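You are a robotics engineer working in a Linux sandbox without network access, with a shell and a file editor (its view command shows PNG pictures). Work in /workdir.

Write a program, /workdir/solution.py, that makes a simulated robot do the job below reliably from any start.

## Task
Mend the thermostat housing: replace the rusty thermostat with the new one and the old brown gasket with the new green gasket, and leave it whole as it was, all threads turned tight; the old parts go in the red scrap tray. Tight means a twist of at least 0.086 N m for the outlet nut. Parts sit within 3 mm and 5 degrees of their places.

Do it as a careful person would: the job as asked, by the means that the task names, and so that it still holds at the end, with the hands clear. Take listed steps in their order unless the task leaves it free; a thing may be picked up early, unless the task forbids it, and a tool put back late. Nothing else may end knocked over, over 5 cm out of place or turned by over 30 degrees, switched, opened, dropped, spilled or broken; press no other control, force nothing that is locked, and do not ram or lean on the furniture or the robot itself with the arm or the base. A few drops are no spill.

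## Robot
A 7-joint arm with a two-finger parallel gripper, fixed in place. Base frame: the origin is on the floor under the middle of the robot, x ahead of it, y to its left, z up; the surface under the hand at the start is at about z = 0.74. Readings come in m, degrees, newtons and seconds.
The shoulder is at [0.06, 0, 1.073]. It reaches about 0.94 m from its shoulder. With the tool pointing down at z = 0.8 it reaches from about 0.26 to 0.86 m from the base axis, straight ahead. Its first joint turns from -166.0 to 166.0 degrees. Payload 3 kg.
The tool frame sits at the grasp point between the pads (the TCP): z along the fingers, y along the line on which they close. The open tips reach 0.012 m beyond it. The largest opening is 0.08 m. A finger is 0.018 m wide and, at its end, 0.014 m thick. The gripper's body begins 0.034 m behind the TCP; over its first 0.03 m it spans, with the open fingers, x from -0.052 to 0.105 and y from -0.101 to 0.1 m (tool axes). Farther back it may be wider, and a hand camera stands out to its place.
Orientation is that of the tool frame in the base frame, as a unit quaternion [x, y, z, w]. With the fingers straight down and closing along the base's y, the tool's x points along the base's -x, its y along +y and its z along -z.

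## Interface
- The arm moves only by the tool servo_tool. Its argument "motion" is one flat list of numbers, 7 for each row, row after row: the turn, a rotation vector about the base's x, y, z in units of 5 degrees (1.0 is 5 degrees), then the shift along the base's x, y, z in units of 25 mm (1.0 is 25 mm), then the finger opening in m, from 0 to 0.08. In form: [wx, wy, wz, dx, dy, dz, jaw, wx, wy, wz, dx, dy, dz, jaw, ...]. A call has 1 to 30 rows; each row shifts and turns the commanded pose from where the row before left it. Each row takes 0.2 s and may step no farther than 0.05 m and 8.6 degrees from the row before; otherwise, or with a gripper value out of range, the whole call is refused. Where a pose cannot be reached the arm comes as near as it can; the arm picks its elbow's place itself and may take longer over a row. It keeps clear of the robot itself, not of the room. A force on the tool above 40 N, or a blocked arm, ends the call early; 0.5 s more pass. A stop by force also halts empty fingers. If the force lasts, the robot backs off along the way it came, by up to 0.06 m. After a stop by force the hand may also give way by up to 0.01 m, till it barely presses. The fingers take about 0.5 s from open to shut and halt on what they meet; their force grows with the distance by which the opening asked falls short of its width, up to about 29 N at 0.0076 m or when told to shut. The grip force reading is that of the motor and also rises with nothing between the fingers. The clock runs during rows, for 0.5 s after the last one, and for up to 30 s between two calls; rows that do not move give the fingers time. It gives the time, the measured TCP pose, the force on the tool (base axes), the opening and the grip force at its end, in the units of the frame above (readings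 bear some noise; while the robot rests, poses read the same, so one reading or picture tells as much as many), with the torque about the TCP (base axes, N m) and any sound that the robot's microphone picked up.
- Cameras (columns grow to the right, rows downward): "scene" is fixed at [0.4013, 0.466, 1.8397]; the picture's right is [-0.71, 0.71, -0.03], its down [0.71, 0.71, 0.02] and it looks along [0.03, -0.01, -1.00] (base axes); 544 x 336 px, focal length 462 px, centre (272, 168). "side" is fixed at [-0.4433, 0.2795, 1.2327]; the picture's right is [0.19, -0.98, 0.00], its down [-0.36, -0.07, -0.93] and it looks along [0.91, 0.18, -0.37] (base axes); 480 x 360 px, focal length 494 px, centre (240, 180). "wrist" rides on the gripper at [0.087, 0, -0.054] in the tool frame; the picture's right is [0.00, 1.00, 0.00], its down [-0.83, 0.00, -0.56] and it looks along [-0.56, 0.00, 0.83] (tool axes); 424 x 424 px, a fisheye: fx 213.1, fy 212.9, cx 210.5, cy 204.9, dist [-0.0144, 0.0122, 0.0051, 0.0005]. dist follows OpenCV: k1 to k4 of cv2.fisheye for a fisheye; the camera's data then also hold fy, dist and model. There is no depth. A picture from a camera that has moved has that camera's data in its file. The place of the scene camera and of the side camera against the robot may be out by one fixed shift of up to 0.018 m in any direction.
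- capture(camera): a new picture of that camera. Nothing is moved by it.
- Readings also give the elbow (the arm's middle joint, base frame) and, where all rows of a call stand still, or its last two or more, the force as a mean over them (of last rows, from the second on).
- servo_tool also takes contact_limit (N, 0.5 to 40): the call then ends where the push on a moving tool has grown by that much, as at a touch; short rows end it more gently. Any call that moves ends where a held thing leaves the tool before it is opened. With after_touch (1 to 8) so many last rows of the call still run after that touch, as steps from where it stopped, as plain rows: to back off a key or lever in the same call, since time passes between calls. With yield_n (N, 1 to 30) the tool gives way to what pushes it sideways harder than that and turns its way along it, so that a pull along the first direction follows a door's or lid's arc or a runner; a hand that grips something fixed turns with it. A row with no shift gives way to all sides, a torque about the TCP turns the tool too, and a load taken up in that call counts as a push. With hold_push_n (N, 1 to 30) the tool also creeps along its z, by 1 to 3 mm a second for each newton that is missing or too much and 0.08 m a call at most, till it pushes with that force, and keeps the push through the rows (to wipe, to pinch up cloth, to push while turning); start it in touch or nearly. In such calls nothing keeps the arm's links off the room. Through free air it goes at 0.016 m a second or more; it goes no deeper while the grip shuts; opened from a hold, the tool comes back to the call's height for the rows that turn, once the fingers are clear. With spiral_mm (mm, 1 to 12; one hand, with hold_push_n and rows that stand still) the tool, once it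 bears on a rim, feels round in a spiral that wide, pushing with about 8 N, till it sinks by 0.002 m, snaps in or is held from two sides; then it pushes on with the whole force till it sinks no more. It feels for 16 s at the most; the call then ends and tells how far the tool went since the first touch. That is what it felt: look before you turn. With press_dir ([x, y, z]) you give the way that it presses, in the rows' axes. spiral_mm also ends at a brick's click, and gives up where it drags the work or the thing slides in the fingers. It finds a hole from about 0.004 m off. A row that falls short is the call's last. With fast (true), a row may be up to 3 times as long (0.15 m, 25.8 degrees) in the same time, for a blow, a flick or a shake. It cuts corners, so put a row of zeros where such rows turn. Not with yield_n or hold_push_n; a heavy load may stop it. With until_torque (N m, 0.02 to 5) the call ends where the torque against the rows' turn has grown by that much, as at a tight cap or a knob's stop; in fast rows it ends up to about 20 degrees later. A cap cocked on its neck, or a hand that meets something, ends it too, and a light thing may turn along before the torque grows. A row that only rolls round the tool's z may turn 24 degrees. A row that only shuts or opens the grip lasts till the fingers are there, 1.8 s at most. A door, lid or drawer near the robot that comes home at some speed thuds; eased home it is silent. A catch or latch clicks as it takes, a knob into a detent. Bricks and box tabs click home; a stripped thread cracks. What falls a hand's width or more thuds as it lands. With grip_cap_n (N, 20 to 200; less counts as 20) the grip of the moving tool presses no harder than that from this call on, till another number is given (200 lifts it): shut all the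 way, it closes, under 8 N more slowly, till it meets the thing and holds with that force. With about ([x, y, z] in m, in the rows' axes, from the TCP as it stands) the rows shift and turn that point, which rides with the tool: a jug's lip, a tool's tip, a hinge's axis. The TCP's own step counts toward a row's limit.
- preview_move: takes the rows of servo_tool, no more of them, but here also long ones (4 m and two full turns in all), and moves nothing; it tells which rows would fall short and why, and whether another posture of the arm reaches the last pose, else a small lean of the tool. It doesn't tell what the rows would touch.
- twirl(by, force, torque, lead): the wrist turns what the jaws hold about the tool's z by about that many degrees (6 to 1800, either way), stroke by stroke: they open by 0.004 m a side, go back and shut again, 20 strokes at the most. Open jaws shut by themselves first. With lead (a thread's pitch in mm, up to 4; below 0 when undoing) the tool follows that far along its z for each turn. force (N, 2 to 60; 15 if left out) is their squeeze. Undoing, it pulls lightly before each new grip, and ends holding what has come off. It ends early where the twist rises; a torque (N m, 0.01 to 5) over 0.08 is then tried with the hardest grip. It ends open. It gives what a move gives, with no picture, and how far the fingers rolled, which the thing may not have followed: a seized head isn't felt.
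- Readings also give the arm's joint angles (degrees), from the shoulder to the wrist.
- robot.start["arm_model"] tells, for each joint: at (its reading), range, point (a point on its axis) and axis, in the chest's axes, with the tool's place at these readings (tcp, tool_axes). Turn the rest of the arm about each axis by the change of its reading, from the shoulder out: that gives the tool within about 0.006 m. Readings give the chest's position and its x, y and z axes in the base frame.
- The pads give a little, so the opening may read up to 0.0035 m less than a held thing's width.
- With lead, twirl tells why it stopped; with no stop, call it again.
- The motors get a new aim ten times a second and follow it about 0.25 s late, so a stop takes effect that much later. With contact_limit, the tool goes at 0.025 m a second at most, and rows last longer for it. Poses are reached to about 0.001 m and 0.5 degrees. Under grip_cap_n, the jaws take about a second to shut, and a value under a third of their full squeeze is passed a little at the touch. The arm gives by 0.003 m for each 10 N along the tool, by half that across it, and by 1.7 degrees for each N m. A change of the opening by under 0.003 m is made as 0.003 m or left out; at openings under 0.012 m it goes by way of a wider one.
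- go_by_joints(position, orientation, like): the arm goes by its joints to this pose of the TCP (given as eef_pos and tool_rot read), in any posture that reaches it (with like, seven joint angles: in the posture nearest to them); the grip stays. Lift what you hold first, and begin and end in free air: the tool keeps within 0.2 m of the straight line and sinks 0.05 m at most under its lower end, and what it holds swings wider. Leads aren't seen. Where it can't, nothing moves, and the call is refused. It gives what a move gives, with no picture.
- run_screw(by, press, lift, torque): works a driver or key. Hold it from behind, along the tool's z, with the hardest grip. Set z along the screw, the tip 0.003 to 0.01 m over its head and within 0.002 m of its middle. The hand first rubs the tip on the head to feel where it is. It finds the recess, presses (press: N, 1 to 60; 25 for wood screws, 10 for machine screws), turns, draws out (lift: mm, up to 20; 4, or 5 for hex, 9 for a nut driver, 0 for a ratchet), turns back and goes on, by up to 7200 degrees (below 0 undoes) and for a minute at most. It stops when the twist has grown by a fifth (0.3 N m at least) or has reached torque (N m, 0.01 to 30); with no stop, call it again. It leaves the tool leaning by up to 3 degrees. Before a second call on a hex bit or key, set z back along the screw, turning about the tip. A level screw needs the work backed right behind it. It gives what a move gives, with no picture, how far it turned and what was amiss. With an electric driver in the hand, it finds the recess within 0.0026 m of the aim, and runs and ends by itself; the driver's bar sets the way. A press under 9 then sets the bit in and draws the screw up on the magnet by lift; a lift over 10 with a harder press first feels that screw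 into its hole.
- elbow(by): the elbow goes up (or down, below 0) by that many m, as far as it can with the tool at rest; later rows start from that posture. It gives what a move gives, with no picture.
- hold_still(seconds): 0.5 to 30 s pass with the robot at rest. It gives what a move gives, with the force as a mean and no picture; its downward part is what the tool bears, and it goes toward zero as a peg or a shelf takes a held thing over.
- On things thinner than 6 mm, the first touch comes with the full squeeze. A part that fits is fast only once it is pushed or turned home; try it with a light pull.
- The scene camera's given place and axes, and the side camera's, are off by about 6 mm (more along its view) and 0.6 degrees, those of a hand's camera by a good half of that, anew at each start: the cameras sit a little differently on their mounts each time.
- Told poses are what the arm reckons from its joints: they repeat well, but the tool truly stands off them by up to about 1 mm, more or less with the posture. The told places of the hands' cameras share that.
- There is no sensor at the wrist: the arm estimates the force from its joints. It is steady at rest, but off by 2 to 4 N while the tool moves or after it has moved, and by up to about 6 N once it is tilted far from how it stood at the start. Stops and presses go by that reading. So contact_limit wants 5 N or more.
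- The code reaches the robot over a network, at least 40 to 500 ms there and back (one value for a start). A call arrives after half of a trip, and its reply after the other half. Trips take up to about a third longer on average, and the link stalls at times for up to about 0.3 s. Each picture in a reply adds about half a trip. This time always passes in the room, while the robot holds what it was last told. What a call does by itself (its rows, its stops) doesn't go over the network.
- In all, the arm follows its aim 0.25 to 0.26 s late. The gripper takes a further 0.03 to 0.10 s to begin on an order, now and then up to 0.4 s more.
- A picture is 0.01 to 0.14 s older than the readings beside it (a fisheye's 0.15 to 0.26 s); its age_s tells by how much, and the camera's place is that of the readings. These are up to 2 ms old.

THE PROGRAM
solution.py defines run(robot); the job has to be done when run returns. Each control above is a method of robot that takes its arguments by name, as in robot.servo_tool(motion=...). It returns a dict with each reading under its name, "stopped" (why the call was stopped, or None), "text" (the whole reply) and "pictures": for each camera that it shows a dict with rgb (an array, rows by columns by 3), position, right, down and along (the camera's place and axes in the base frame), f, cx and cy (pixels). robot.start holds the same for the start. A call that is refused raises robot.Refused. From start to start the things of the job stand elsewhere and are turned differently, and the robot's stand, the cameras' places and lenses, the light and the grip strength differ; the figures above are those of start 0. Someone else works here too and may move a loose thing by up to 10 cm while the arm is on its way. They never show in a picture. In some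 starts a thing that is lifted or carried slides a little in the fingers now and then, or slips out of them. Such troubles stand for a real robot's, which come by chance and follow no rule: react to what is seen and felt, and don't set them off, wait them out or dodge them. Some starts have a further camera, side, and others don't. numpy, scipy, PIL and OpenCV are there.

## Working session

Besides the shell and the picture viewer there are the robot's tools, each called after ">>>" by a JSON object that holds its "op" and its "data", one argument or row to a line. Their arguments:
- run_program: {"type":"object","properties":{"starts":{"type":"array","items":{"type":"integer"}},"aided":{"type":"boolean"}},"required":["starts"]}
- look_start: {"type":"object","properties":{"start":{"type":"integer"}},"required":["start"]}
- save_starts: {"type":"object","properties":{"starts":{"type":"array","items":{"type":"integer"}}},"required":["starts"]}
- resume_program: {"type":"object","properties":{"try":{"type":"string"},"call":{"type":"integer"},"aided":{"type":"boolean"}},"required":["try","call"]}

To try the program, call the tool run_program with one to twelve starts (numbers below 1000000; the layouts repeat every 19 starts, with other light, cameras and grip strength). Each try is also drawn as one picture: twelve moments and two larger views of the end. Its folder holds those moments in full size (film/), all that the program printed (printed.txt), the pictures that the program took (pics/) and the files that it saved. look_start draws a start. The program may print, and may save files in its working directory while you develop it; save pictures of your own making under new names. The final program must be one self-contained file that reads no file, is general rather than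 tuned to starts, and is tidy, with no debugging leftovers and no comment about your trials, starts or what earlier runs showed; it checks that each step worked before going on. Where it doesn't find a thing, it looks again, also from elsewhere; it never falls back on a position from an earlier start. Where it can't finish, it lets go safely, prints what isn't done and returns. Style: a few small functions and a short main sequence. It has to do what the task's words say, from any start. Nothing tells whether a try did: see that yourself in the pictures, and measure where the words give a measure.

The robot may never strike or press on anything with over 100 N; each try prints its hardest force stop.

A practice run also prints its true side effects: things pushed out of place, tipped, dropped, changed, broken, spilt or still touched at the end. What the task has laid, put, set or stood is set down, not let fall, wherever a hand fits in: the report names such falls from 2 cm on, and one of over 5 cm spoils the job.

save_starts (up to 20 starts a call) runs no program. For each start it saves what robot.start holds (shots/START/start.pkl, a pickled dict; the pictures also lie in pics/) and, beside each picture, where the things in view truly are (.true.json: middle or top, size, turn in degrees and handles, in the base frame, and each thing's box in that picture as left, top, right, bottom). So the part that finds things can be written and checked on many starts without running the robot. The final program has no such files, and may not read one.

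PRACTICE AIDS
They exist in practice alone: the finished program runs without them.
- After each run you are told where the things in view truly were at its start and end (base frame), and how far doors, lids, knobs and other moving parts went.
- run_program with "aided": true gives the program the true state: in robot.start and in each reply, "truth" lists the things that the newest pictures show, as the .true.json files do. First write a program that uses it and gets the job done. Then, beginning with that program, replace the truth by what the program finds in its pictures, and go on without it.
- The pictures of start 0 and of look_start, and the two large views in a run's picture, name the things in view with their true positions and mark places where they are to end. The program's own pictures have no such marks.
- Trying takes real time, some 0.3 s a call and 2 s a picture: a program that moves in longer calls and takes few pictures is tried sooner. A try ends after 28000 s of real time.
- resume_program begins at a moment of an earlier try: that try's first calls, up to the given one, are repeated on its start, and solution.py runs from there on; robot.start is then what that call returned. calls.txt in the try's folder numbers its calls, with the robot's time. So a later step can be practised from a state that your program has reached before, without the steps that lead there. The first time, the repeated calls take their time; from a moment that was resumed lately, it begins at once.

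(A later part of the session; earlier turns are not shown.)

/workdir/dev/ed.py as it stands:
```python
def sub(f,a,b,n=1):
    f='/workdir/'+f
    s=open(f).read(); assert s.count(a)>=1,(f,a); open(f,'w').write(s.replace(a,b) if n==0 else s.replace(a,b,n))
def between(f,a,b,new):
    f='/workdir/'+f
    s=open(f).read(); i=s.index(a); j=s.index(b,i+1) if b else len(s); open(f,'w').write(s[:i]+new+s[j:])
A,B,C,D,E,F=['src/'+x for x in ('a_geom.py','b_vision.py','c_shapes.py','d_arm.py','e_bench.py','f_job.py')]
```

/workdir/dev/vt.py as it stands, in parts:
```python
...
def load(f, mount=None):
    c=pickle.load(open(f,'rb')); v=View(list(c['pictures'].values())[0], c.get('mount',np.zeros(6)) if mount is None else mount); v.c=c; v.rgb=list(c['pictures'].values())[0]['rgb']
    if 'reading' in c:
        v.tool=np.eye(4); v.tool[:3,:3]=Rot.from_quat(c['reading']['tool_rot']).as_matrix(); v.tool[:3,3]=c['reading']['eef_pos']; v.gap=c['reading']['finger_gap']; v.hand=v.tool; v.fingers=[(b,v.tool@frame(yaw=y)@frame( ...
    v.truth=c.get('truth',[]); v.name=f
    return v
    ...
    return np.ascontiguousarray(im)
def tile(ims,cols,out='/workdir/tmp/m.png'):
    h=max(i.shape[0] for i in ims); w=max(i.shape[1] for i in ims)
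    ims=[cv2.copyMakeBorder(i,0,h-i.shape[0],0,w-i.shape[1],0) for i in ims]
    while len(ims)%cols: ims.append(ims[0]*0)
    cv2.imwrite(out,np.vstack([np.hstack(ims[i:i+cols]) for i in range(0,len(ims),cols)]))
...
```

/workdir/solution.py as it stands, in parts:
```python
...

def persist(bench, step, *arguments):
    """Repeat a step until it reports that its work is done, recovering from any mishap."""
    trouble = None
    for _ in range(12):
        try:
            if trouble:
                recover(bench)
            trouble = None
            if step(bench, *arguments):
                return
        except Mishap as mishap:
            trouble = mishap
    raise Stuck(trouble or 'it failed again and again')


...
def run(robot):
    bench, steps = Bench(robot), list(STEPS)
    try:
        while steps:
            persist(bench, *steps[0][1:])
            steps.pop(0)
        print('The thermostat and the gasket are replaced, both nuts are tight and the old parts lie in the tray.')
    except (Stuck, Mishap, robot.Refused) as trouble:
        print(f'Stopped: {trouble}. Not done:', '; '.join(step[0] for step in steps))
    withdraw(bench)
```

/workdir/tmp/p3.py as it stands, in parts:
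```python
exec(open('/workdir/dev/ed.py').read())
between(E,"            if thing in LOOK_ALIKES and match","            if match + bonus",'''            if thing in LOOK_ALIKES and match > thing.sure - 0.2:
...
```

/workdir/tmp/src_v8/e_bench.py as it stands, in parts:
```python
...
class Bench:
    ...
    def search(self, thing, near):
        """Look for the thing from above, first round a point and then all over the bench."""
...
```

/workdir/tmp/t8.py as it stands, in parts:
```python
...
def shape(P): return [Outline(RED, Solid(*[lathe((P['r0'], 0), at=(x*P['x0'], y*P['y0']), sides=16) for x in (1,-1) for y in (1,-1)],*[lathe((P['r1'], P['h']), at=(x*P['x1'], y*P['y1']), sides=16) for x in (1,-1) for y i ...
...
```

>>> {"op": "run_program", "data": {
  "starts": [200,201,202,203,204,205,206,207,208,209,210,211]
}}

```text
start 200: the program ran to its end; ended at 1300 s after 876 calls; force stops 0; side effects: none; picture: runs/041_start200/film.png
truly, at the start (base frame, m): new thermostat middle [0.34, 0.558, 0.765], turned -129.0 degrees; new green gasket middle [0.657, 0.222, 0.749], turned 77.0 degrees; water outlet middle [0.445, 0.516, 0.85], turned -45.0 degrees; outlet nut middle [0.409, 0.553, 0.829], turned -45.0 degrees; outlet nut middle [0.482, 0.479, 0.829], turned -45.0 degrees; old brown gasket middle [0.438, 0.509, 0.819], turned -45.0 degrees; red scrap tray inside top [0.24, 0.721, 0.744], turned -45.0 degrees; red scrap tray middle [0.24, 0.721, 0.755], turned -45.0 degrees
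truly, at the end (base frame, m): new thermostat middle [0.445, 0.516, 0.805], turned 135.0 degrees; new green gasket middle [0.438, 0.508, 0.819], turned -45.0 degrees; water outlet middle [0.446, 0.516, 0.85], turned -45.0 degrees; outlet nut middle [0.409, 0.553, 0.829], turned -51.0 degrees; outlet nut middle [0.482, 0.479, 0.829], turned 11.0 degrees; rusty thermostat middle [0.287, 0.675, 0.769], turned -150.0 degrees; old brown gasket middle [0.21, 0.753, 0.753], turned 30.0 degrees; red scrap tray inside top [0.24, 0.721, 0.744], turned -45.0 degrees; red scrap tray middle [0.24, 0.721, 0.755], turned -45.0 degrees; leaflet middle [0.691, 0.589, 0.873], turned -50.0 degrees
The thermostat and the gasket are replaced, both nuts are tight and the old parts lie in the tray.

start 201: the program ran to its end; ended at 1315 s after 888 calls; force stops 0; side effects: none; picture: runs/041_start201/film.png
truly, at the start (base frame, m): new thermostat middle [0.628, 0.39, 0.765], turned 45.0 degrees; new green gasket middle [0.719, 0.253, 0.749], turned 147.0 degrees; water outlet middle [0.445, 0.516, 0.85], turned -45.0 degrees; outlet nut middle [0.409, 0.553, 0.829], turned -45.0 degrees; outlet nut middle [0.482, 0.479, 0.829], turned -45.0 degrees; old brown gasket middle [0.438, 0.509, 0.819], turned -45.0 degrees; red scrap tray inside top [0.24, 0.721, 0.744], turned -45.0 degrees
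truly, at the end (base frame, m): new thermostat middle [0.445, 0.516, 0.805], turned 135.0 degrees; new green gasket middle [0.439, 0.509, 0.819], turned -45.0 degrees; water outlet middle [0.445, 0.516, 0.85], turned -45.0 degrees; outlet nut middle [0.409, 0.553, 0.829], turned -46.0 degrees; outlet nut middle [0.482, 0.479, 0.829], turned 16.0 degrees; rusty thermostat middle [0.287, 0.675, 0.769], turned -60.0 degrees; old brown gasket middle [0.21, 0.754, 0.753], turned 30.0 degrees; red scrap tray inside top [0.24, 0.721, 0.744], turned -45.0 degrees; red scrap tray middle [0.24, 0.721, 0.755], turned -45.0 degrees
The thermostat and the gasket are replaced, both nuts are tight and the old parts lie in the tray.

start 202: the program ran to its end; ended at 1363 s after 879 calls; force stops 0; side effects: none; picture: runs/041_start202/film.png
truly, at the start (base frame, m): new thermostat middle [0.644, 0.265, 0.765], turned -162.0 degrees; new green gasket middle [0.541, -0.271, 0.749], turned -23.0 degrees; water outlet middle [0.63, 0.15, 0.85], turned -90.0 degrees; outlet nut middle [0.63, 0.202, 0.829], turned -90.0 degrees; outlet nut middle [0.63, 0.098, 0.829], turned -90.0 degrees; old brown gasket middle [0.619, 0.15, 0.819], turned -90.0 degrees; red scrap tray inside top [0.63, 0.44, 0.744], turned -90.0 degrees
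truly, at the end (base frame, m): new thermostat middle [0.629, 0.15, 0.805], turned -90.0 degrees; new green gasket middle [0.62, 0.15, 0.819], turned -90.0 degrees; water outlet middle [0.629, 0.15, 0.85], turned -90.0 degrees; outlet nut middle [0.63, 0.202, 0.829], turned -93.0 degrees; outlet nut middle [0.63, 0.098, 0.829], turned -32.0 degrees; rusty thermostat middle [0.631, 0.506, 0.769], turned -90.0 degrees; old brown gasket middle [0.63, 0.396, 0.753], turned -150.0 degrees; red scrap tray inside top [0.63, 0.44, 0.744], turned -90.0 degrees; red scrap tray middle [0.63, 0.44, 0.755], turned -90.0 degrees
The thermostat and the gasket are replaced, both nuts are tight and the old parts lie in the tray.

start 203: the program ran to its end; ended at 1726 s after 885 calls; force stops 0; side effects: none; picture: runs/041_start203/film.png
truly, at the start (base frame, m): new thermostat middle [0.598, 0.478, 0.765], turned 88.0 degrees; new green gasket middle [0.671, 0.303, 0.749], turned 42.0 degrees; water outlet middle [0.445, 0.516, 0.85], turned -45.0 degrees; outlet nut middle [0.409, 0.553, 0.829], turned -45.0 degrees; outlet nut middle [0.482, 0.479, 0.829], turned -45.0 degrees; old brown gasket middle [0.438, 0.509, 0.819], turned -45.0 degrees; red scrap tray inside top [0.24, 0.721, 0.744], turned -45.0 degrees; red scrap tray middle [0.24, 0.721, 0.755], turned -45.0 degrees
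truly, at the end (base frame, m): new thermostat middle [0.445, 0.516, 0.805], turned 135.0 degrees; new green gasket middle [0.438, 0.51, 0.819], turned -45.0 degrees; water outlet middle [0.446, 0.516, 0.85], turned -45.0 degrees; outlet nut middle [0.409, 0.553, 0.829], turned 73.0 degrees; outlet nut middle [0.482, 0.479, 0.829], turned 15.0 degrees; rusty thermostat middle [0.287, 0.677, 0.769], turned -150.0 degrees; old brown gasket middle [0.21, 0.754, 0.753], turned 30.0 degrees; red scrap tray inside top [0.241, 0.722, 0.744], turned -45.0 degrees; red scrap tray middle [0.241, 0.722, 0.755], turned -45.0 degrees
The thermostat and the gasket are replaced, both nuts are tight and the old parts lie in the tray.

start 204: the program ran to its end; ended at 1605 s after 856 calls; force stops 0; side effects: none; picture: runs/041_start204/film.png
truly, at the start (base frame, m): new thermostat middle [0.636, 0.485, 0.765], turned -63.0 degrees; new green gasket middle [0.76, 0.32, 0.749], turned -107.0 degrees; water outlet middle [0.481, 0.552, 0.85], turned -45.0 degrees; outlet nut middle [0.444, 0.588, 0.829], turned -45.0 degrees; outlet nut middle [0.518, 0.515, 0.829], turned -45.0 degrees; old brown gasket middle [0.473, 0.544, 0.819], turned -45.0 degrees; red scrap tray inside top [0.276, 0.757, 0.744], turned -45.0 degrees
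truly, at the end (base frame, m): new thermostat middle [0.48, 0.551, 0.805], turned -45.0 degrees; new green gasket middle [0.474, 0.543, 0.819], turned -45.0 degrees; water outlet middle [0.48, 0.551, 0.85], turned -45.0 degrees; outlet nut middle [0.444, 0.588, 0.829], turned 75.0 degrees; outlet nut middle [0.518, 0.515, 0.829], turned 14.0 degrees; rusty thermostat middle [0.322, 0.71, 0.769], turned -120.0 degrees; old brown gasket middle [0.244, 0.789, 0.753], turned 30.0 degrees; red scrap tray inside top [0.276, 0.757, 0.744], turned -45.0 degrees; red scrap tray middle [0.276, 0.757, 0.755], turned -45.0 degrees; leaflet middle [0.561, 0.8, 0.873], turned -49.0 degrees
The thermostat and the gasket are replaced, both nuts are tight and the old parts lie in the tray.

start 205: the program ran to its end; ended at 1379 s after 877 calls; force stops 0; side effects: none; picture: runs/041_start205/film.png
truly, at the start (base frame, m): new thermostat middle [0.41, 0.248, 0.765], turned -43.0 degrees; new green gasket middle [0.652, 0.23, 0.749], turned 118.0 degrees; water outlet middle [0.445, 0.516, 0.85], turned -45.0 degrees; outlet nut middle [0.409, 0.553, 0.829], turned -45.0 degrees; outlet nut middle [0.482, 0.479, 0.829], turned -45.0 degrees; old brown gasket middle [0.438, 0.509, 0.819], turned -45.0 degrees; red scrap tray inside top [0.24, 0.721, 0.744], turned -45.0 degrees
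truly, at the end (base frame, m): new thermostat middle [0.446, 0.516, 0.805], turned -45.0 degrees; new green gasket middle [0.438, 0.509, 0.819], turned -45.0 degrees; water outlet middle [0.445, 0.516, 0.85], turned -45.0 degrees; outlet nut middle [0.409, 0.553, 0.829], turned 79.0 degrees; outlet nut middle [0.482, 0.479, 0.829], turned 20.0 degrees; rusty thermostat middle [0.287, 0.674, 0.769], turned -90.0 degrees; old brown gasket middle [0.209, 0.753, 0.753], turned 30.0 degrees; red scrap tray inside top [0.24, 0.721, 0.744], turned -45.0 degrees; red scrap tray middle [0.24, 0.721, 0.755], turned -45.0 degrees; leaflet middle [0.633, 0.698, 0.873], turned -34.0 degrees
The thermostat and the gasket are replaced, both nuts are tight and the old parts lie in the tray.

start 206: the program ran to its end; ended at 1337 s after 868 calls; force stops 0; side effects: none; picture: runs/041_start206/film.png
truly, at the start (base frame, m): new thermostat middle [0.598, 0.467, 0.765], turned -174.0 degrees; new green gasket middle [0.556, 0.195, 0.749], turned -55.0 degrees; water outlet middle [0.445, 0.516, 0.85], turned -45.0 degrees; outlet nut middle [0.409, 0.553, 0.829], turned -45.0 degrees; outlet nut middle [0.482, 0.479, 0.829], turned -45.0 degrees; rusty thermostat middle [0.445, 0.516, 0.805], turned -45.0 degrees; old brown gasket middle [0.438, 0.509, 0.819], turned -45.0 degrees; red scrap tray inside top [0.24, 0.721, 0.744], turned -45.0 degrees
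truly, at the end (base frame, m): new thermostat middle [0.445, 0.517, 0.805], turned 135.0 degrees; new green gasket middle [0.438, 0.508, 0.819], turned -45.0 degrees; water outlet middle [0.446, 0.516, 0.85], turned -45.0 degrees; outlet nut middle [0.409, 0.553, 0.829], turned 70.0 degrees; outlet nut middle [0.482, 0.479, 0.829], turned 11.0 degrees; rusty thermostat middle [0.287, 0.675, 0.769], turned -150.0 degrees; old brown gasket middle [0.209, 0.753, 0.753], turned 30.0 degrees; red scrap tray inside top [0.24, 0.722, 0.744], turned -45.0 degrees; red scrap tray middle [0.24, 0.722, 0.755], turned -45.0 degrees; leaflet middle [0.632, 0.713, 0.873], turned -50.0 degrees
The thermostat and the gasket are replaced, both nuts are tight and the old parts lie in the tray.

start 207: the program ran to its end; ended at 1751 s after 905 calls; force stops 0; side effects: none; picture: runs/041_start207/film.png
truly, at the start (base frame, m): new thermostat middle [0.386, 0.463, 0.765], turned -60.0 degrees; new green gasket middle [0.706, 0.55, 0.749], turned 7.0 degrees; water outlet middle [0.41, 0.622, 0.85], turned -45.0 degrees; outlet nut middle [0.373, 0.659, 0.829], turned -45.0 degrees; outlet nut middle [0.447, 0.585, 0.829], turned -45.0 degrees; old brown gasket middle [0.403, 0.615, 0.819], turned -45.0 degrees; red scrap tray inside top [0.205, 0.827, 0.744], turned -45.0 degrees
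truly, at the end (base frame, m): new thermostat middle [0.41, 0.622, 0.805], turned -45.0 degrees; new green gasket middle [0.402, 0.614, 0.819], turned -45.0 degrees; water outlet middle [0.41, 0.622, 0.85], turned -45.0 degrees; outlet nut middle [0.373, 0.659, 0.829], turned 76.0 degrees; outlet nut middle [0.447, 0.585, 0.829], turned 15.0 degrees; rusty thermostat middle [0.278, 0.807, 0.769], turned -90.0 degrees; old brown gasket middle [0.206, 0.828, 0.753], turned 30.0 degrees; red scrap tray inside top [0.205, 0.828, 0.744], turned -45.0 degrees; red scrap tray middle [0.205, 0.828, 0.755], turned -45.0 degrees; leaflet middle [0.547, 0.887, 0.873], turned -64.0 degrees
The thermostat and the gasket are replaced, both nuts are tight and the old parts lie in the tray.

start 208: the program ran to its end; ended at 1516 s after 876 calls; force stops 0; side effects: none; picture: runs/041_start208/film.png
truly, at the start (base frame, m): new thermostat middle [0.797, -0.265, 0.765], turned -141.0 degrees; new green gasket middle [0.511, -0.503, 0.749], turned 48.0 degrees; water outlet middle [0.63, -0.05, 0.85], turned -90.0 degrees; outlet nut middle [0.63, 0.002, 0.829], turned -90.0 degrees; outlet nut middle [0.63, -0.102, 0.829], turned -90.0 degrees; old brown gasket middle [0.62, -0.05, 0.819], turned -90.0 degrees; red scrap tray inside top [0.63, 0.24, 0.744], turned -90.0 degrees
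truly, at the end (base frame, m): new thermostat middle [0.63, -0.05, 0.805], turned -90.0 degrees; new green gasket middle [0.619, -0.049, 0.819], turned -90.0 degrees; water outlet middle [0.629, -0.05, 0.85], turned -90.0 degrees; outlet nut middle [0.63, 0.002, 0.829], turned -94.0 degrees; outlet nut middle [0.63, -0.102, 0.829], turned -33.0 degrees; rusty thermostat middle [0.63, 0.175, 0.769], turned 150.0 degrees; old brown gasket middle [0.631, 0.284, 0.753], turned -30.0 degrees; red scrap tray inside top [0.63, 0.241, 0.744], turned -90.0 degrees; red scrap tray middle [0.63, 0.241, 0.755], turned -90.0 degrees; leaflet middle [0.922, 0.068, 0.873], turned -106.0 degrees
The thermostat and the gasket are replaced, both nuts are tight and the old parts lie in the tray.

start 209: the program ran to its end; ended at 1529 s after 892 calls; force stops 0; side effects: none; picture: runs/041_start209/film.png
truly, at the start (base frame, m): new thermostat middle [0.335, 0.357, 0.765], turned 130.0 degrees; new green gasket middle [0.65, 0.204, 0.749], turned 30.0 degrees; water outlet middle [0.481, 0.481, 0.85], turned -45.0 degrees; outlet nut middle [0.444, 0.518, 0.829], turned -45.0 degrees; outlet nut middle [0.518, 0.444, 0.829], turned -45.0 degrees; old brown gasket middle [0.473, 0.473, 0.819], turned -45.0 degrees; red scrap tray inside top [0.276, 0.686, 0.744], turned -45.0 degrees
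truly, at the end (base frame, m): new thermostat middle [0.48, 0.48, 0.805], turned 135.0 degrees; new green gasket middle [0.474, 0.474, 0.819], turned -45.0 degrees; water outlet middle [0.481, 0.48, 0.85], turned -45.0 degrees; outlet nut middle [0.444, 0.518, 0.829], turned 72.0 degrees; outlet nut middle [0.518, 0.444, 0.829], turned 13.0 degrees; rusty thermostat middle [0.322, 0.64, 0.769], turned -150.0 degrees; old brown gasket middle [0.244, 0.719, 0.753], turned 30.0 degrees; red scrap tray inside top [0.276, 0.686, 0.744], turned -45.0 degrees; red scrap tray middle [0.276, 0.686, 0.755], turned -45.0 degrees; leaflet middle [0.634, 0.681, 0.873], turned -33.0 degrees
The thermostat and the gasket are replaced, both nuts are tight and the old parts lie in the tray.

start 210: the program ran to its end; ended at 1451 s after 880 calls; force stops 0; side effects: none; picture: runs/041_start210/film.png
truly, at the start (base frame, m): new thermostat middle [0.735, -0.228, 0.765], turned 168.0 degrees; new green gasket middle [0.562, -0.385, 0.749], turned -90.0 degrees; water outlet middle [0.63, -0.05, 0.85], turned -90.0 degrees; outlet nut middle [0.63, 0.002, 0.829], turned -90.0 degrees; outlet nut middle [0.63, -0.102, 0.829], turned -90.0 degrees; rusty thermostat middle [0.63, -0.05, 0.805], turned -90.0 degrees; old brown gasket middle [0.619, -0.05, 0.819], turned -90.0 degrees; red scrap tray inside top [0.63, 0.24, 0.744], turned -90.0 degrees; red scrap tray middle [0.63, 0.24, 0.755], turned -90.0 degrees
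truly, at the end (base frame, m): new thermostat middle [0.63, -0.049, 0.805], turned -90.0 degrees; new green gasket middle [0.619, -0.051, 0.819], turned -90.0 degrees; water outlet middle [0.629, -0.05, 0.85], turned -90.0 degrees; outlet nut middle [0.63, 0.002, 0.829], turned -97.0 degrees; outlet nut middle [0.63, -0.102, 0.829], turned -35.0 degrees; rusty thermostat middle [0.63, 0.174, 0.769], turned -150.0 degrees; old brown gasket middle [0.631, 0.284, 0.753], turned -30.0 degrees; red scrap tray inside top [0.63, 0.24, 0.744], turned -90.0 degrees; red scrap tray middle [0.63, 0.24, 0.755], turned -90.0 degrees; leaflet middle [0.872, 0.075, 0.873], turned -99.0 degrees
The thermostat and the gasket are replaced, both nuts are tight and the old parts lie in the tray.

start 211: the program ran to its end; ended at 1456 s after 852 calls; force stops 0; side effects: none; picture: runs/041_start211/film.png
truly, at the start (base frame, m): new thermostat middle [0.342, 0.596, 0.765], turned -6.0 degrees; new green gasket middle [0.572, 0.244, 0.749], turned -57.0 degrees; water outlet middle [0.481, 0.622, 0.85], turned -45.0 degrees; outlet nut middle [0.444, 0.659, 0.829], turned -45.0 degrees; outlet nut middle [0.518, 0.585, 0.829], turned -45.0 degrees; old brown gasket middle [0.473, 0.615, 0.819], turned -45.0 degrees; red scrap tray inside top [0.276, 0.827, 0.744], turned -45.0 degrees
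truly, at the end (base frame, m): new thermostat middle [0.481, 0.622, 0.805], turned -45.0 degrees; new green gasket middle [0.473, 0.614, 0.819], turned -45.0 degrees; water outlet middle [0.48, 0.622, 0.85], turned -45.0 degrees; outlet nut middle [0.444, 0.659, 0.829], turned 79.0 degrees; outlet nut middle [0.518, 0.585, 0.829], turned 19.0 degrees; rusty thermostat middle [0.349, 0.807, 0.769], turned -120.0 degrees; old brown gasket middle [0.292, 0.813, 0.753], turned 30.0 degrees; red scrap tray inside top [0.276, 0.827, 0.744], turned -45.0 degrees; red scrap tray middle [0.276, 0.827, 0.755], turned -45.0 degrees; thermostat rest middle [0.587, 0.46, 0.756], turned -45.0 degrees
The thermostat and the gasket are replaced, both nuts are tight and the old parts lie in the tray.
```

```bash
cd /workdir && ls runs/041_start200 runs/041_start200/film runs/041_start200/pics | head -40; head -5 runs/041_start200/calls.txt; cat runs/041_start200/pics/$(ls runs/041_start200/pics | grep json | sed -n 20p) | head -c 900; echo; python - <<'P'
import glob,pickle,re,numpy as np
rows=[]
for d in sorted(glob.glob('runs/034_*')+glob.glob('runs/035_*')+glob.glob('runs/040_*')):
    L=open(d+'/log.txt').read().split('\n')
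    g=[float(m.group(1)) for l in L for m in [re.search(r'\.stroke\.m \S+ \[.*?\] (\S+)',l)] if m]
    vs=sorted(glob.glob(d+'/v*.pkl'),key=lambda f:int(re.findall(r'v(\d+)',f)[-1]))
    v0=pickle.load(open(vs[-1],'rb')); h=v0['places']['housing']; hy=np.degrees(np.arctan2(h[1,0],h[0,0]))
    ys=None
    for f in vs[::-1][:10]:
        t=[x for x in pickle.load(open(f,'rb'))['truth'] if 'nut' in str(x.get('name'))]
        if len(t)==2: ys=t; break
    if not g:
        g=[max(pickle.load(open(f,'rb'))['reading'].get('grasp_force',0) for f in vs)]
    if ys: rows.append((np.median(g),d[5:],hy,[y for y in ys]))
print(rows[0][3][0])
for g,d,hy,ys in sorted(rows,key=lambda r:r[0]):
    k=[k for k in ys[0] if 'turn' in k][0]
    print('%.0f'%g,d,[round((y[k]-(hy-90)+30)%60-30) for y in ys])
P
```

```text
runs/041_start200:
calls.txt
film
film.png
pics
printed.txt
solution.py

runs/041_start200/film:
00_0s.png
01_41s.png
02_95s.png
03_136s.png
04_212s.png
05_303s.png
06_467s.png
07_642s.png
08_794s.png
09_928s.png
10_1147s.png
11_1300s.png

runs/041_start200/pics:
000_scene.json
000_scene.png
000_side.json
000_side.png
000_wrist.json
000_wrist.png
004_wrist.json
004_wrist.png
009_wrist.json
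009_wrist.png
012_wrist.json
012_wrist.png
016_wrist.json
016_wrist.png
020_wrist.json
020_wrist.png
024_wrist.json
1 5.2 s servo_tool
2 6.3 s hold_still
3 6.3 s capture
4 8.3 s servo_tool
5 9.7 s servo_tool
{"position": [0.4721, 0.2941, 0.8879], "right": [-0.2773, -0.9608, -0.0053], "down": [-0.7979, 0.2272, 0.5584], "along": [-0.5352, 0.1591, -0.8296], "f": 213.1, "cx": 210.5, "cy": 204.9, "fy": 212.9, "dist": [-0.0144, 0.0122, 0.0051, 0.0005], "model": "fisheye", "age_s": 0.184}
{'name': 'outlet nut', 'centre': [0.409, 0.553, 0.829], 'size': [0.017, 0.017, 0.012], 'yaw': -48.0, 'tilt': 0, 'foot_top_z': [0.823, 0.835]}Traceback (most recent call last):
  File "<stdin>", line 17, in <module>
IndexError: list index out of range
```

```bash
cd /workdir && cat > tmp/yaws.py <<'P'
import glob,pickle,re,numpy as np
rows=[]
for d in sorted(glob.glob('runs/034_*')+glob.glob('runs/035_*')+glob.glob('runs/040_*')):
    L=open(d+'/log.txt').read().split('\n')
    vs=sorted(glob.glob(d+'/v*.pkl'),key=lambda f:int(re.findall(r'v(\d+)',f)[-1]))
    V=[pickle.load(open(f,'rb')) for f in vs]
    h=V[-1]['places']['housing']; hy=np.degrees(np.arctan2(h[1,0],h[0,0]))
    ys=None
    for v in V[::-1][:10]:
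        t=[x for x in v['truth'] if 'nut' in str(x.get('name'))]
        if len(t)==2: ys=t; break
    g=max(v['reading'].get('grasp_force',0) for v in V)
    st=[l for l in L if re.search(r'\.stroke \d',l)]
    lat=float(L[1].split()[1]) if 0 else 0
    if ys: rows.append((g,d[5:],hy,ys,st))
for g,d,hy,ys,st in sorted(rows,key=lambda r:r[0]):
    print('%.0f'%g,d,[round((y['yaw']-(hy-90)+30)%60-30) for y in ys],[y['foot_top_z'][0] for y in ys],' | '.join(re.search(r'\.stroke (\d+ \[.*?\])',l).group(1) for l in st[-4:]))
P
python tmp/yaws.py
```

```text
21 034_start45 [21, 3] [0.823, 0.823] 3 [0.0125, 0.0125] | 2 [0.0125, 0.013] | 1 [0.014, 0.0127] | 1 [0.0143, 0.0127]
22 034_start46 [2, 4] [0.823, 0.823] 3 [0.0125, 0.0125] | 2 [0.0125, 0.0129] | 1 [0.014, 0.0129] | 1 [0.014, 0.0129]
22 035_start58 [-24, -30] [0.744, 0.74] 33 [0.0125] | 34 [0.0125] | 35 [0.0125] | 36 [0.0125]
22 035_start62 [-13, -12] [0.823, 0.823] 3 [0.0126, 0.0126] | 2 [0.0126, 0.0126] | 1 [0.014, 0.0136] | 1 [0.0136, 0.0133]
23 034_start49 [1, 3] [0.823, 0.823] 3 [0.0125, 0.0125] | 2 [0.0125, 0.0127] | 1 [0.014, 0.0127] | 1 [0.014, 0.0125]
24 034_start53 [0, 2] [0.823, 0.823] 3 [0.0126, 0.0126] | 2 [0.0126, 0.0126] | 1 [0.0141, 0.0126] | 1 [0.0141, 0.0126]
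24 040_start69 [1, 1] [0.823, 0.823] 3 [0.0126, 0.0126] | 2 [0.0126, 0.0126] | 1 [0.014, 0.0126] | 1 [0.0143, 0.0126]
26 034_start40 [0, 2] [0.823, 0.823] 3 [0.0125, 0.0125] | 2 [0.0125, 0.0126] | 1 [0.014, 0.0126] | 1 [0.014, 0.0126]
26 040_start77 [1, 3] [0.823, 0.823] 3 [0.0125, 0.0125] | 2 [0.0125, 0.0126] | 1 [0.014, 0.0126] | 1 [0.014, 0.0126]
27 035_start61 [-1, 1] [0.823, 0.823] 3 [0.0124, 0.0124] | 2 [0.0124, 0.0124] | 1 [0.014, 0.0127] | 1 [0.014, 0.0124]
28 035_start63 [0, 0] [0.823, 0.823] 3 [0.0125, 0.0125] | 2 [0.0125, 0.0126] | 1 [0.0139, 0.0125] | 1 [0.0139, 0.0125]
28 035_start60 [1, 2] [0.823, 0.823] 3 [0.0124, 0.0124] | 2 [0.0126, 0.0126] | 1 [0.0139, 0.0126] | 1 [0.0139, 0.0126]
28 040_start71 [0, 2] [0.823, 0.823] 3 [0.0124, 0.0124] | 2 [0.0124, 0.0126] | 1 [0.0139, 0.0125] | 1 [0.014, 0.0125]
30 035_start57 [-2, 0] [0.823, 0.823] 3 [0.0125, 0.0125] | 2 [0.0125, 0.0125] | 1 [0.0139, 0.0125] | 1 [0.0139, 0.0122]
30 034_start50 [0, 1] [0.823, 0.823] 3 [0.0125, 0.0125] | 2 [0.0125, 0.0125] | 1 [0.014, 0.0125] | 1 [0.014, 0.0125]
31 035_start55 [0, 1] [0.823, 0.823] 3 [0.0122, 0.0122] | 2 [0.0125, 0.0125] | 1 [0.0139, 0.0122] | 1 [0.0139, 0.0125]
31 034_start52 [-3, 1] [0.823, 0.823] 3 [0.0124, 0.0124] | 2 [0.0124, 0.0126] | 1 [0.0139, 0.0126] | 1 [0.0139, 0.0122]
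32 035_start56 [1, 0] [0.823, 0.823] 3 [0.0123, 0.0123] | 2 [0.0123, 0.0126] | 1 [0.014, 0.0123] | 1 [0.014, 0.0123]
33 040_start75 [-3, -1] [0.823, 0.823] 3 [0.0124, 0.0124] | 2 [0.0124, 0.0126] | 1 [0.0139, 0.0122] | 1 [0.0139, 0.0122]
34 035_start54 [-2, -2] [0.823, 0.823] 3 [0.0123, 0.0123] | 2 [0.0123, 0.0125] | 1 [0.0139, 0.0123] | 1 [0.0139, 0.0123]
34 035_start64 [-4, -2] [0.823, 0.823] 3 [0.0124, 0.0124] | 2 [0.0124, 0.0124] | 1 [0.0138, 0.0122] | 1 [0.0138, 0.0124]
35 034_start35 [-3, -3] [0.823, 0.823] 3 [0.0122, 0.0122] | 2 [0.0122, 0.0125] | 1 [0.0139, 0.0122] | 1 [0.0139, 0.0122]
36 034_start38 [-3, -2] [0.823, 0.823] 3 [0.0122, 0.0122] | 2 [0.0122, 0.0122] | 1 [0.0139, 0.0122] | 1 [0.0139, 0.0122]
36 040_start68 [-3, -3] [0.823, 0.823] 3 [0.0122, 0.0122] | 2 [0.0122, 0.0125] | 1 [0.0138, 0.0122] | 1 [0.0138, 0.0122]
36 034_start47 [-5, -3] [0.823, 0.823] 3 [0.0122, 0.0122] | 2 [0.0122, 0.0122] | 1 [0.0137, 0.0122] | 1 [0.014, 0.0122]
37 040_start72 [-5, -4] [0.823, 0.823] 3 [0.0122, 0.0122] | 2 [0.0122, 0.0125] | 1 [0.0138, 0.0122] | 1 [0.0138, 0.0122]
37 040_start73 [-5, -4] [0.823, 0.823] 3 [0.0122, 0.0122] | 2 [0.0122, 0.0125] | 1 [0.0139, 0.0122] | 1 [0.0139, 0.0122]
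39 040_start67 [-4, -4] [0.823, 0.823] 3 [0.0122, 0.0122] | 2 [0.0122, 0.0125] | 1 [0.0137, 0.0122] | 1 [0.0137, 0.0122]
41 040_start74 [-6, -6] [0.823, 0.823] 3 [0.0123, 0.0123] | 2 [0.0123, 0.0123] | 1 [0.0138, 0.0123] | 1 [0.0138, 0.0123]
41 035_start59 [-5, -5] [0.823, 0.823] 3 [0.0122, 0.0122] | 2 [0.0122, 0.0122] | 1 [0.0138, 0.0122] | 1 [0.0138, 0.0125]
42 040_start76 [-7, -5] [0.823, 0.823] 3 [0.0123, 0.0123] | 2 [0.012, 0.0122] | 1 [0.0137, 0.0123] | 1 [0.0137, 0.0123]
43 035_start65 [-6, -5] [0.823, 0.823] 3 [0.012, 0.012] | 2 [0.0123, 0.0123] | 1 [0.0137, 0.0123] | 1 [0.0137, 0.0123]
44 034_start48 [-8, -7] [0.823, 0.823] 3 [0.0123, 0.0123] | 2 [0.0123, 0.0123] | 1 [0.0138, 0.0125] | 1 [0.0135, 0.0125]
44 040_start70 [-6, -4] [0.823, 0.823] 3 [0.0122, 0.0122] | 2 [0.0122, 0.0122] | 1 [0.0138, 0.0122] | 1 [0.0138, 0.0122]
45 040_start66 [-8, -19] [0.823, 0.823] 3 [0.0122, 0.0122] | 2 [0.0122, 0.0122] | 1 [0.0131, 0.0134] | 1 [0.0131, 0.0134]
46 034_start51 [-7, -5] [0.823, 0.823] 3 [0.0123, 0.0123] | 2 [0.0123, 0.0123] | 1 [0.0138, 0.0123] | 1 [0.0138, 0.0123]
```

```bash
cd /workdir && cat > tmp/ends.py <<'P'
import sys,glob,cv2,numpy as np
ims=[]
for d in sorted(glob.glob(f'runs/{sys.argv[1]}_*')):
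    f=sorted(glob.glob(d+'/film/*.png'))[-1]; im=cv2.imread(f); im=cv2.resize(im,(520,int(520*im.shape[0]/im.shape[1])),interpolation=cv2.INTER_AREA)
    cv2.putText(im,d[9:],(5,18),0,0.6,(0,255,255),2); ims.append(im)
while len(ims)%3: ims.append(ims[0]*0)
cv2.imwrite('tmp/m.png',np.vstack([np.hstack(ims[i:i+3]) for i in range(0,len(ims),3)]))
P
python tmp/ends.py 041; python - <<'P'
import glob,json,numpy as np
for d in sorted(glob.glob('runs/041_*')):
    js=sorted(glob.glob(d+'/pics/*_wrist.json'),key=lambda f:int(f.split('/')[-1].split('_')[0]))
    P=[(int(f.split('/')[-1].split('_')[0]),json.load(open(f))) for f in js]
    hi=[n for n,p in P if n>40 and abs(p['position'][2]-0.994)<0.004 and abs(p['along'][2]+0.83)<0.01]
    print(d,len(P),hi)
P
```

```text
runs/041_start200 85 []
runs/041_start201 93 []
runs/041_start202 90 [376, 379, 383]
runs/041_start203 90 []
runs/041_start204 85 []
runs/041_start205 87 []
runs/041_start206 87 []
runs/041_start207 93 [572, 575, 579]
runs/041_start208 92 [166, 169, 173]
runs/041_start209 92 []
runs/041_start210 89 []
runs/041_start211 85 []
```

View /workdir/tmp/m.png

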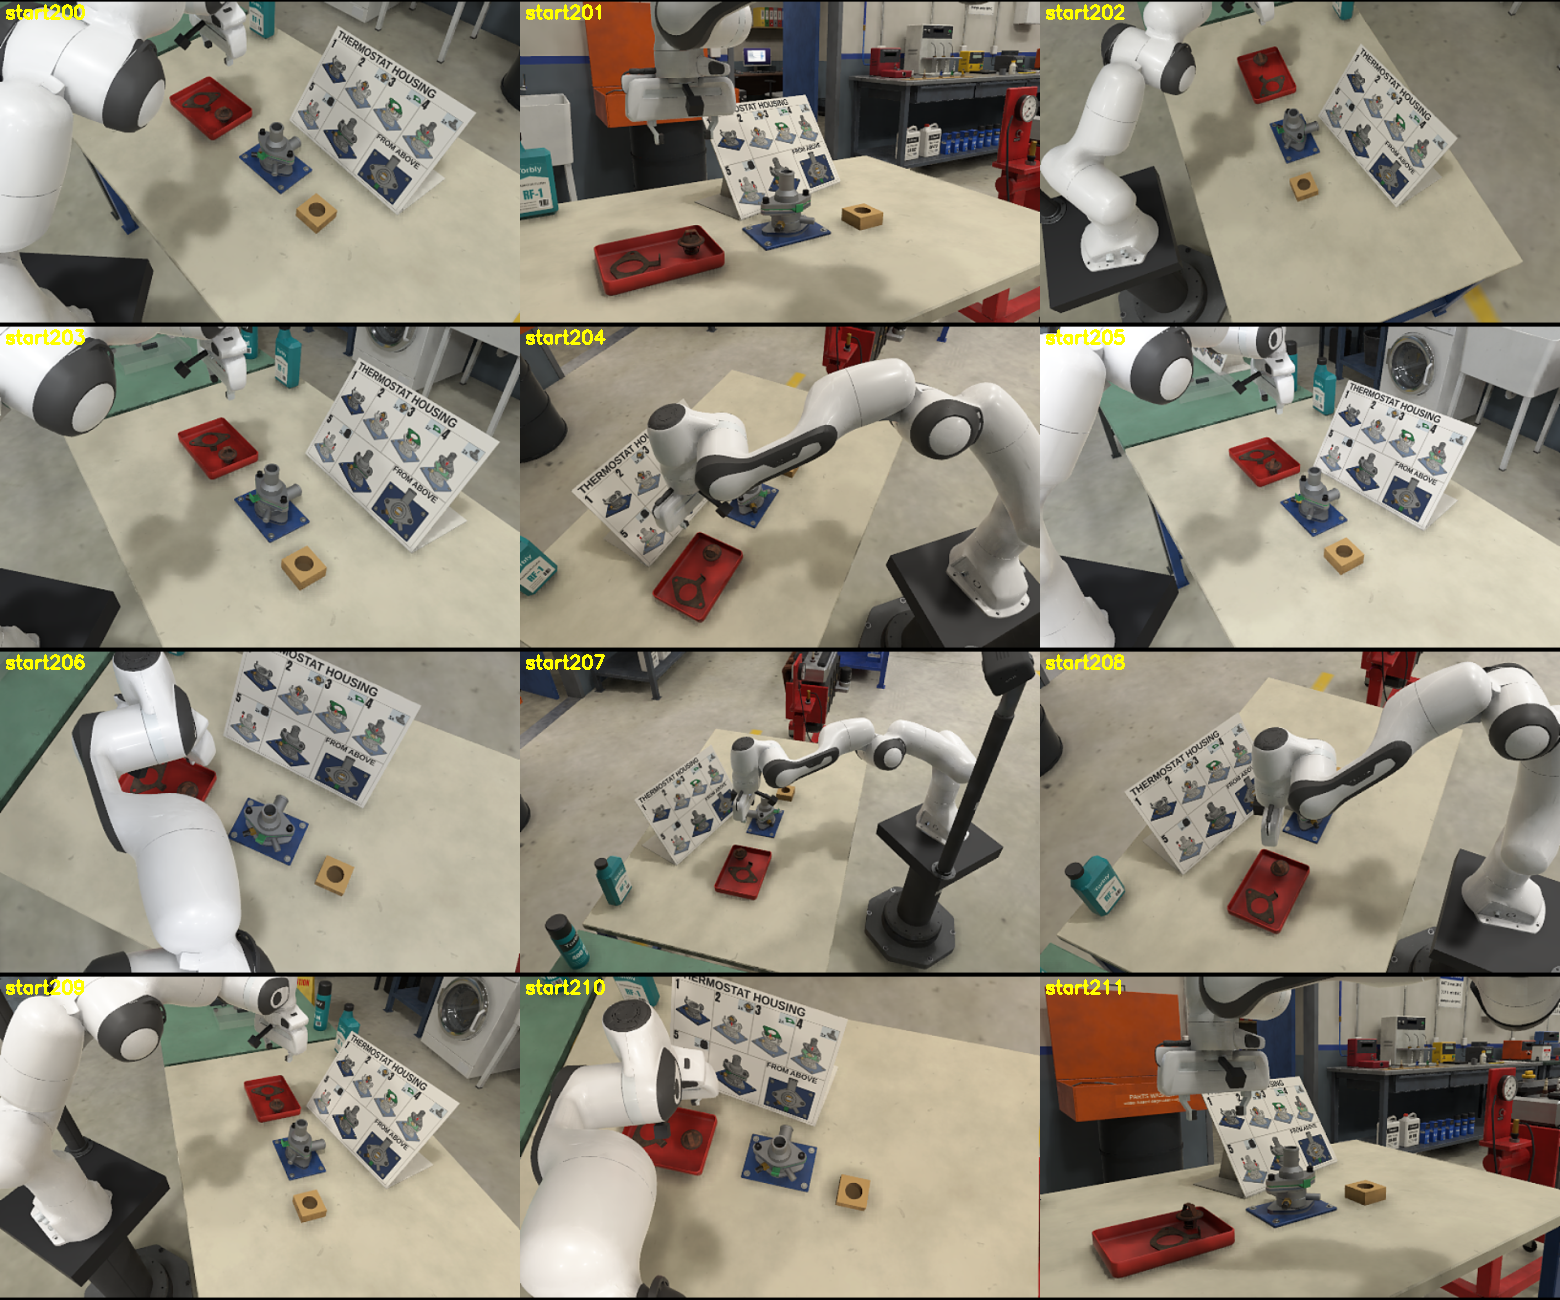

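```bash
cd /workdir && python - <<'P'
exec(open('dev/ed.py').read())
sub(F,'''def persist(bench, step, *arguments):''','''def persist(bench, name, step, *arguments):''',1)
sub(F,'''        except Mishap as mishap:
            trouble = mishap
''','''        except Mishap as mishap:
            print(f'While trying to {name}: {mishap}.')
            trouble = mishap
''',1)
sub(F,"persist(bench, *steps[0][1:])","persist(bench, *steps[0])",1)
P
diff -r src tmp/src_v8; cat src/[a-z]_*.py > solution.py; python -m py_compile solution.py; python - <<'P'
import cv2,glob
im=cv2.imread(sorted(glob.glob('runs/041_start203/film/*.png'))[0]); print(im.shape)
h,w=im.shape[:2]
c=im[int(.15*h):int(.75*h),int(.55*w):]
cv2.imwrite('tmp/m.png',cv2.resize(c,None,fx=1100/c.shape[1],fy=1100/c.shape[1],interpolation=cv2.INTER_CUBIC))
P
```

```text
diff -r src/a_geom.py tmp/src_v8/a_geom.py
1,5d0
< """Mend the thermostat housing: swap its thermostat and gasket, scrap the old ones and tighten the outlet's nuts.
< 
< Things are found by laying their outlines on the edges in the hand camera's pictures. `run`, at the end of the file,
< goes through STEPS and repeats each of them until a look shows that its work is done.
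< """
diff -r src/f_job.py tmp/src_v8/f_job.py
373c373
< def persist(bench, name, step, *arguments):
---
> def persist(bench, step, *arguments):
384d383
<             print(f'While trying to {name}: {mishap}.')
599c598
<             persist(bench, *steps[0])
---
>             persist(bench, *steps[0][1:])
(400, 640, 3)
```

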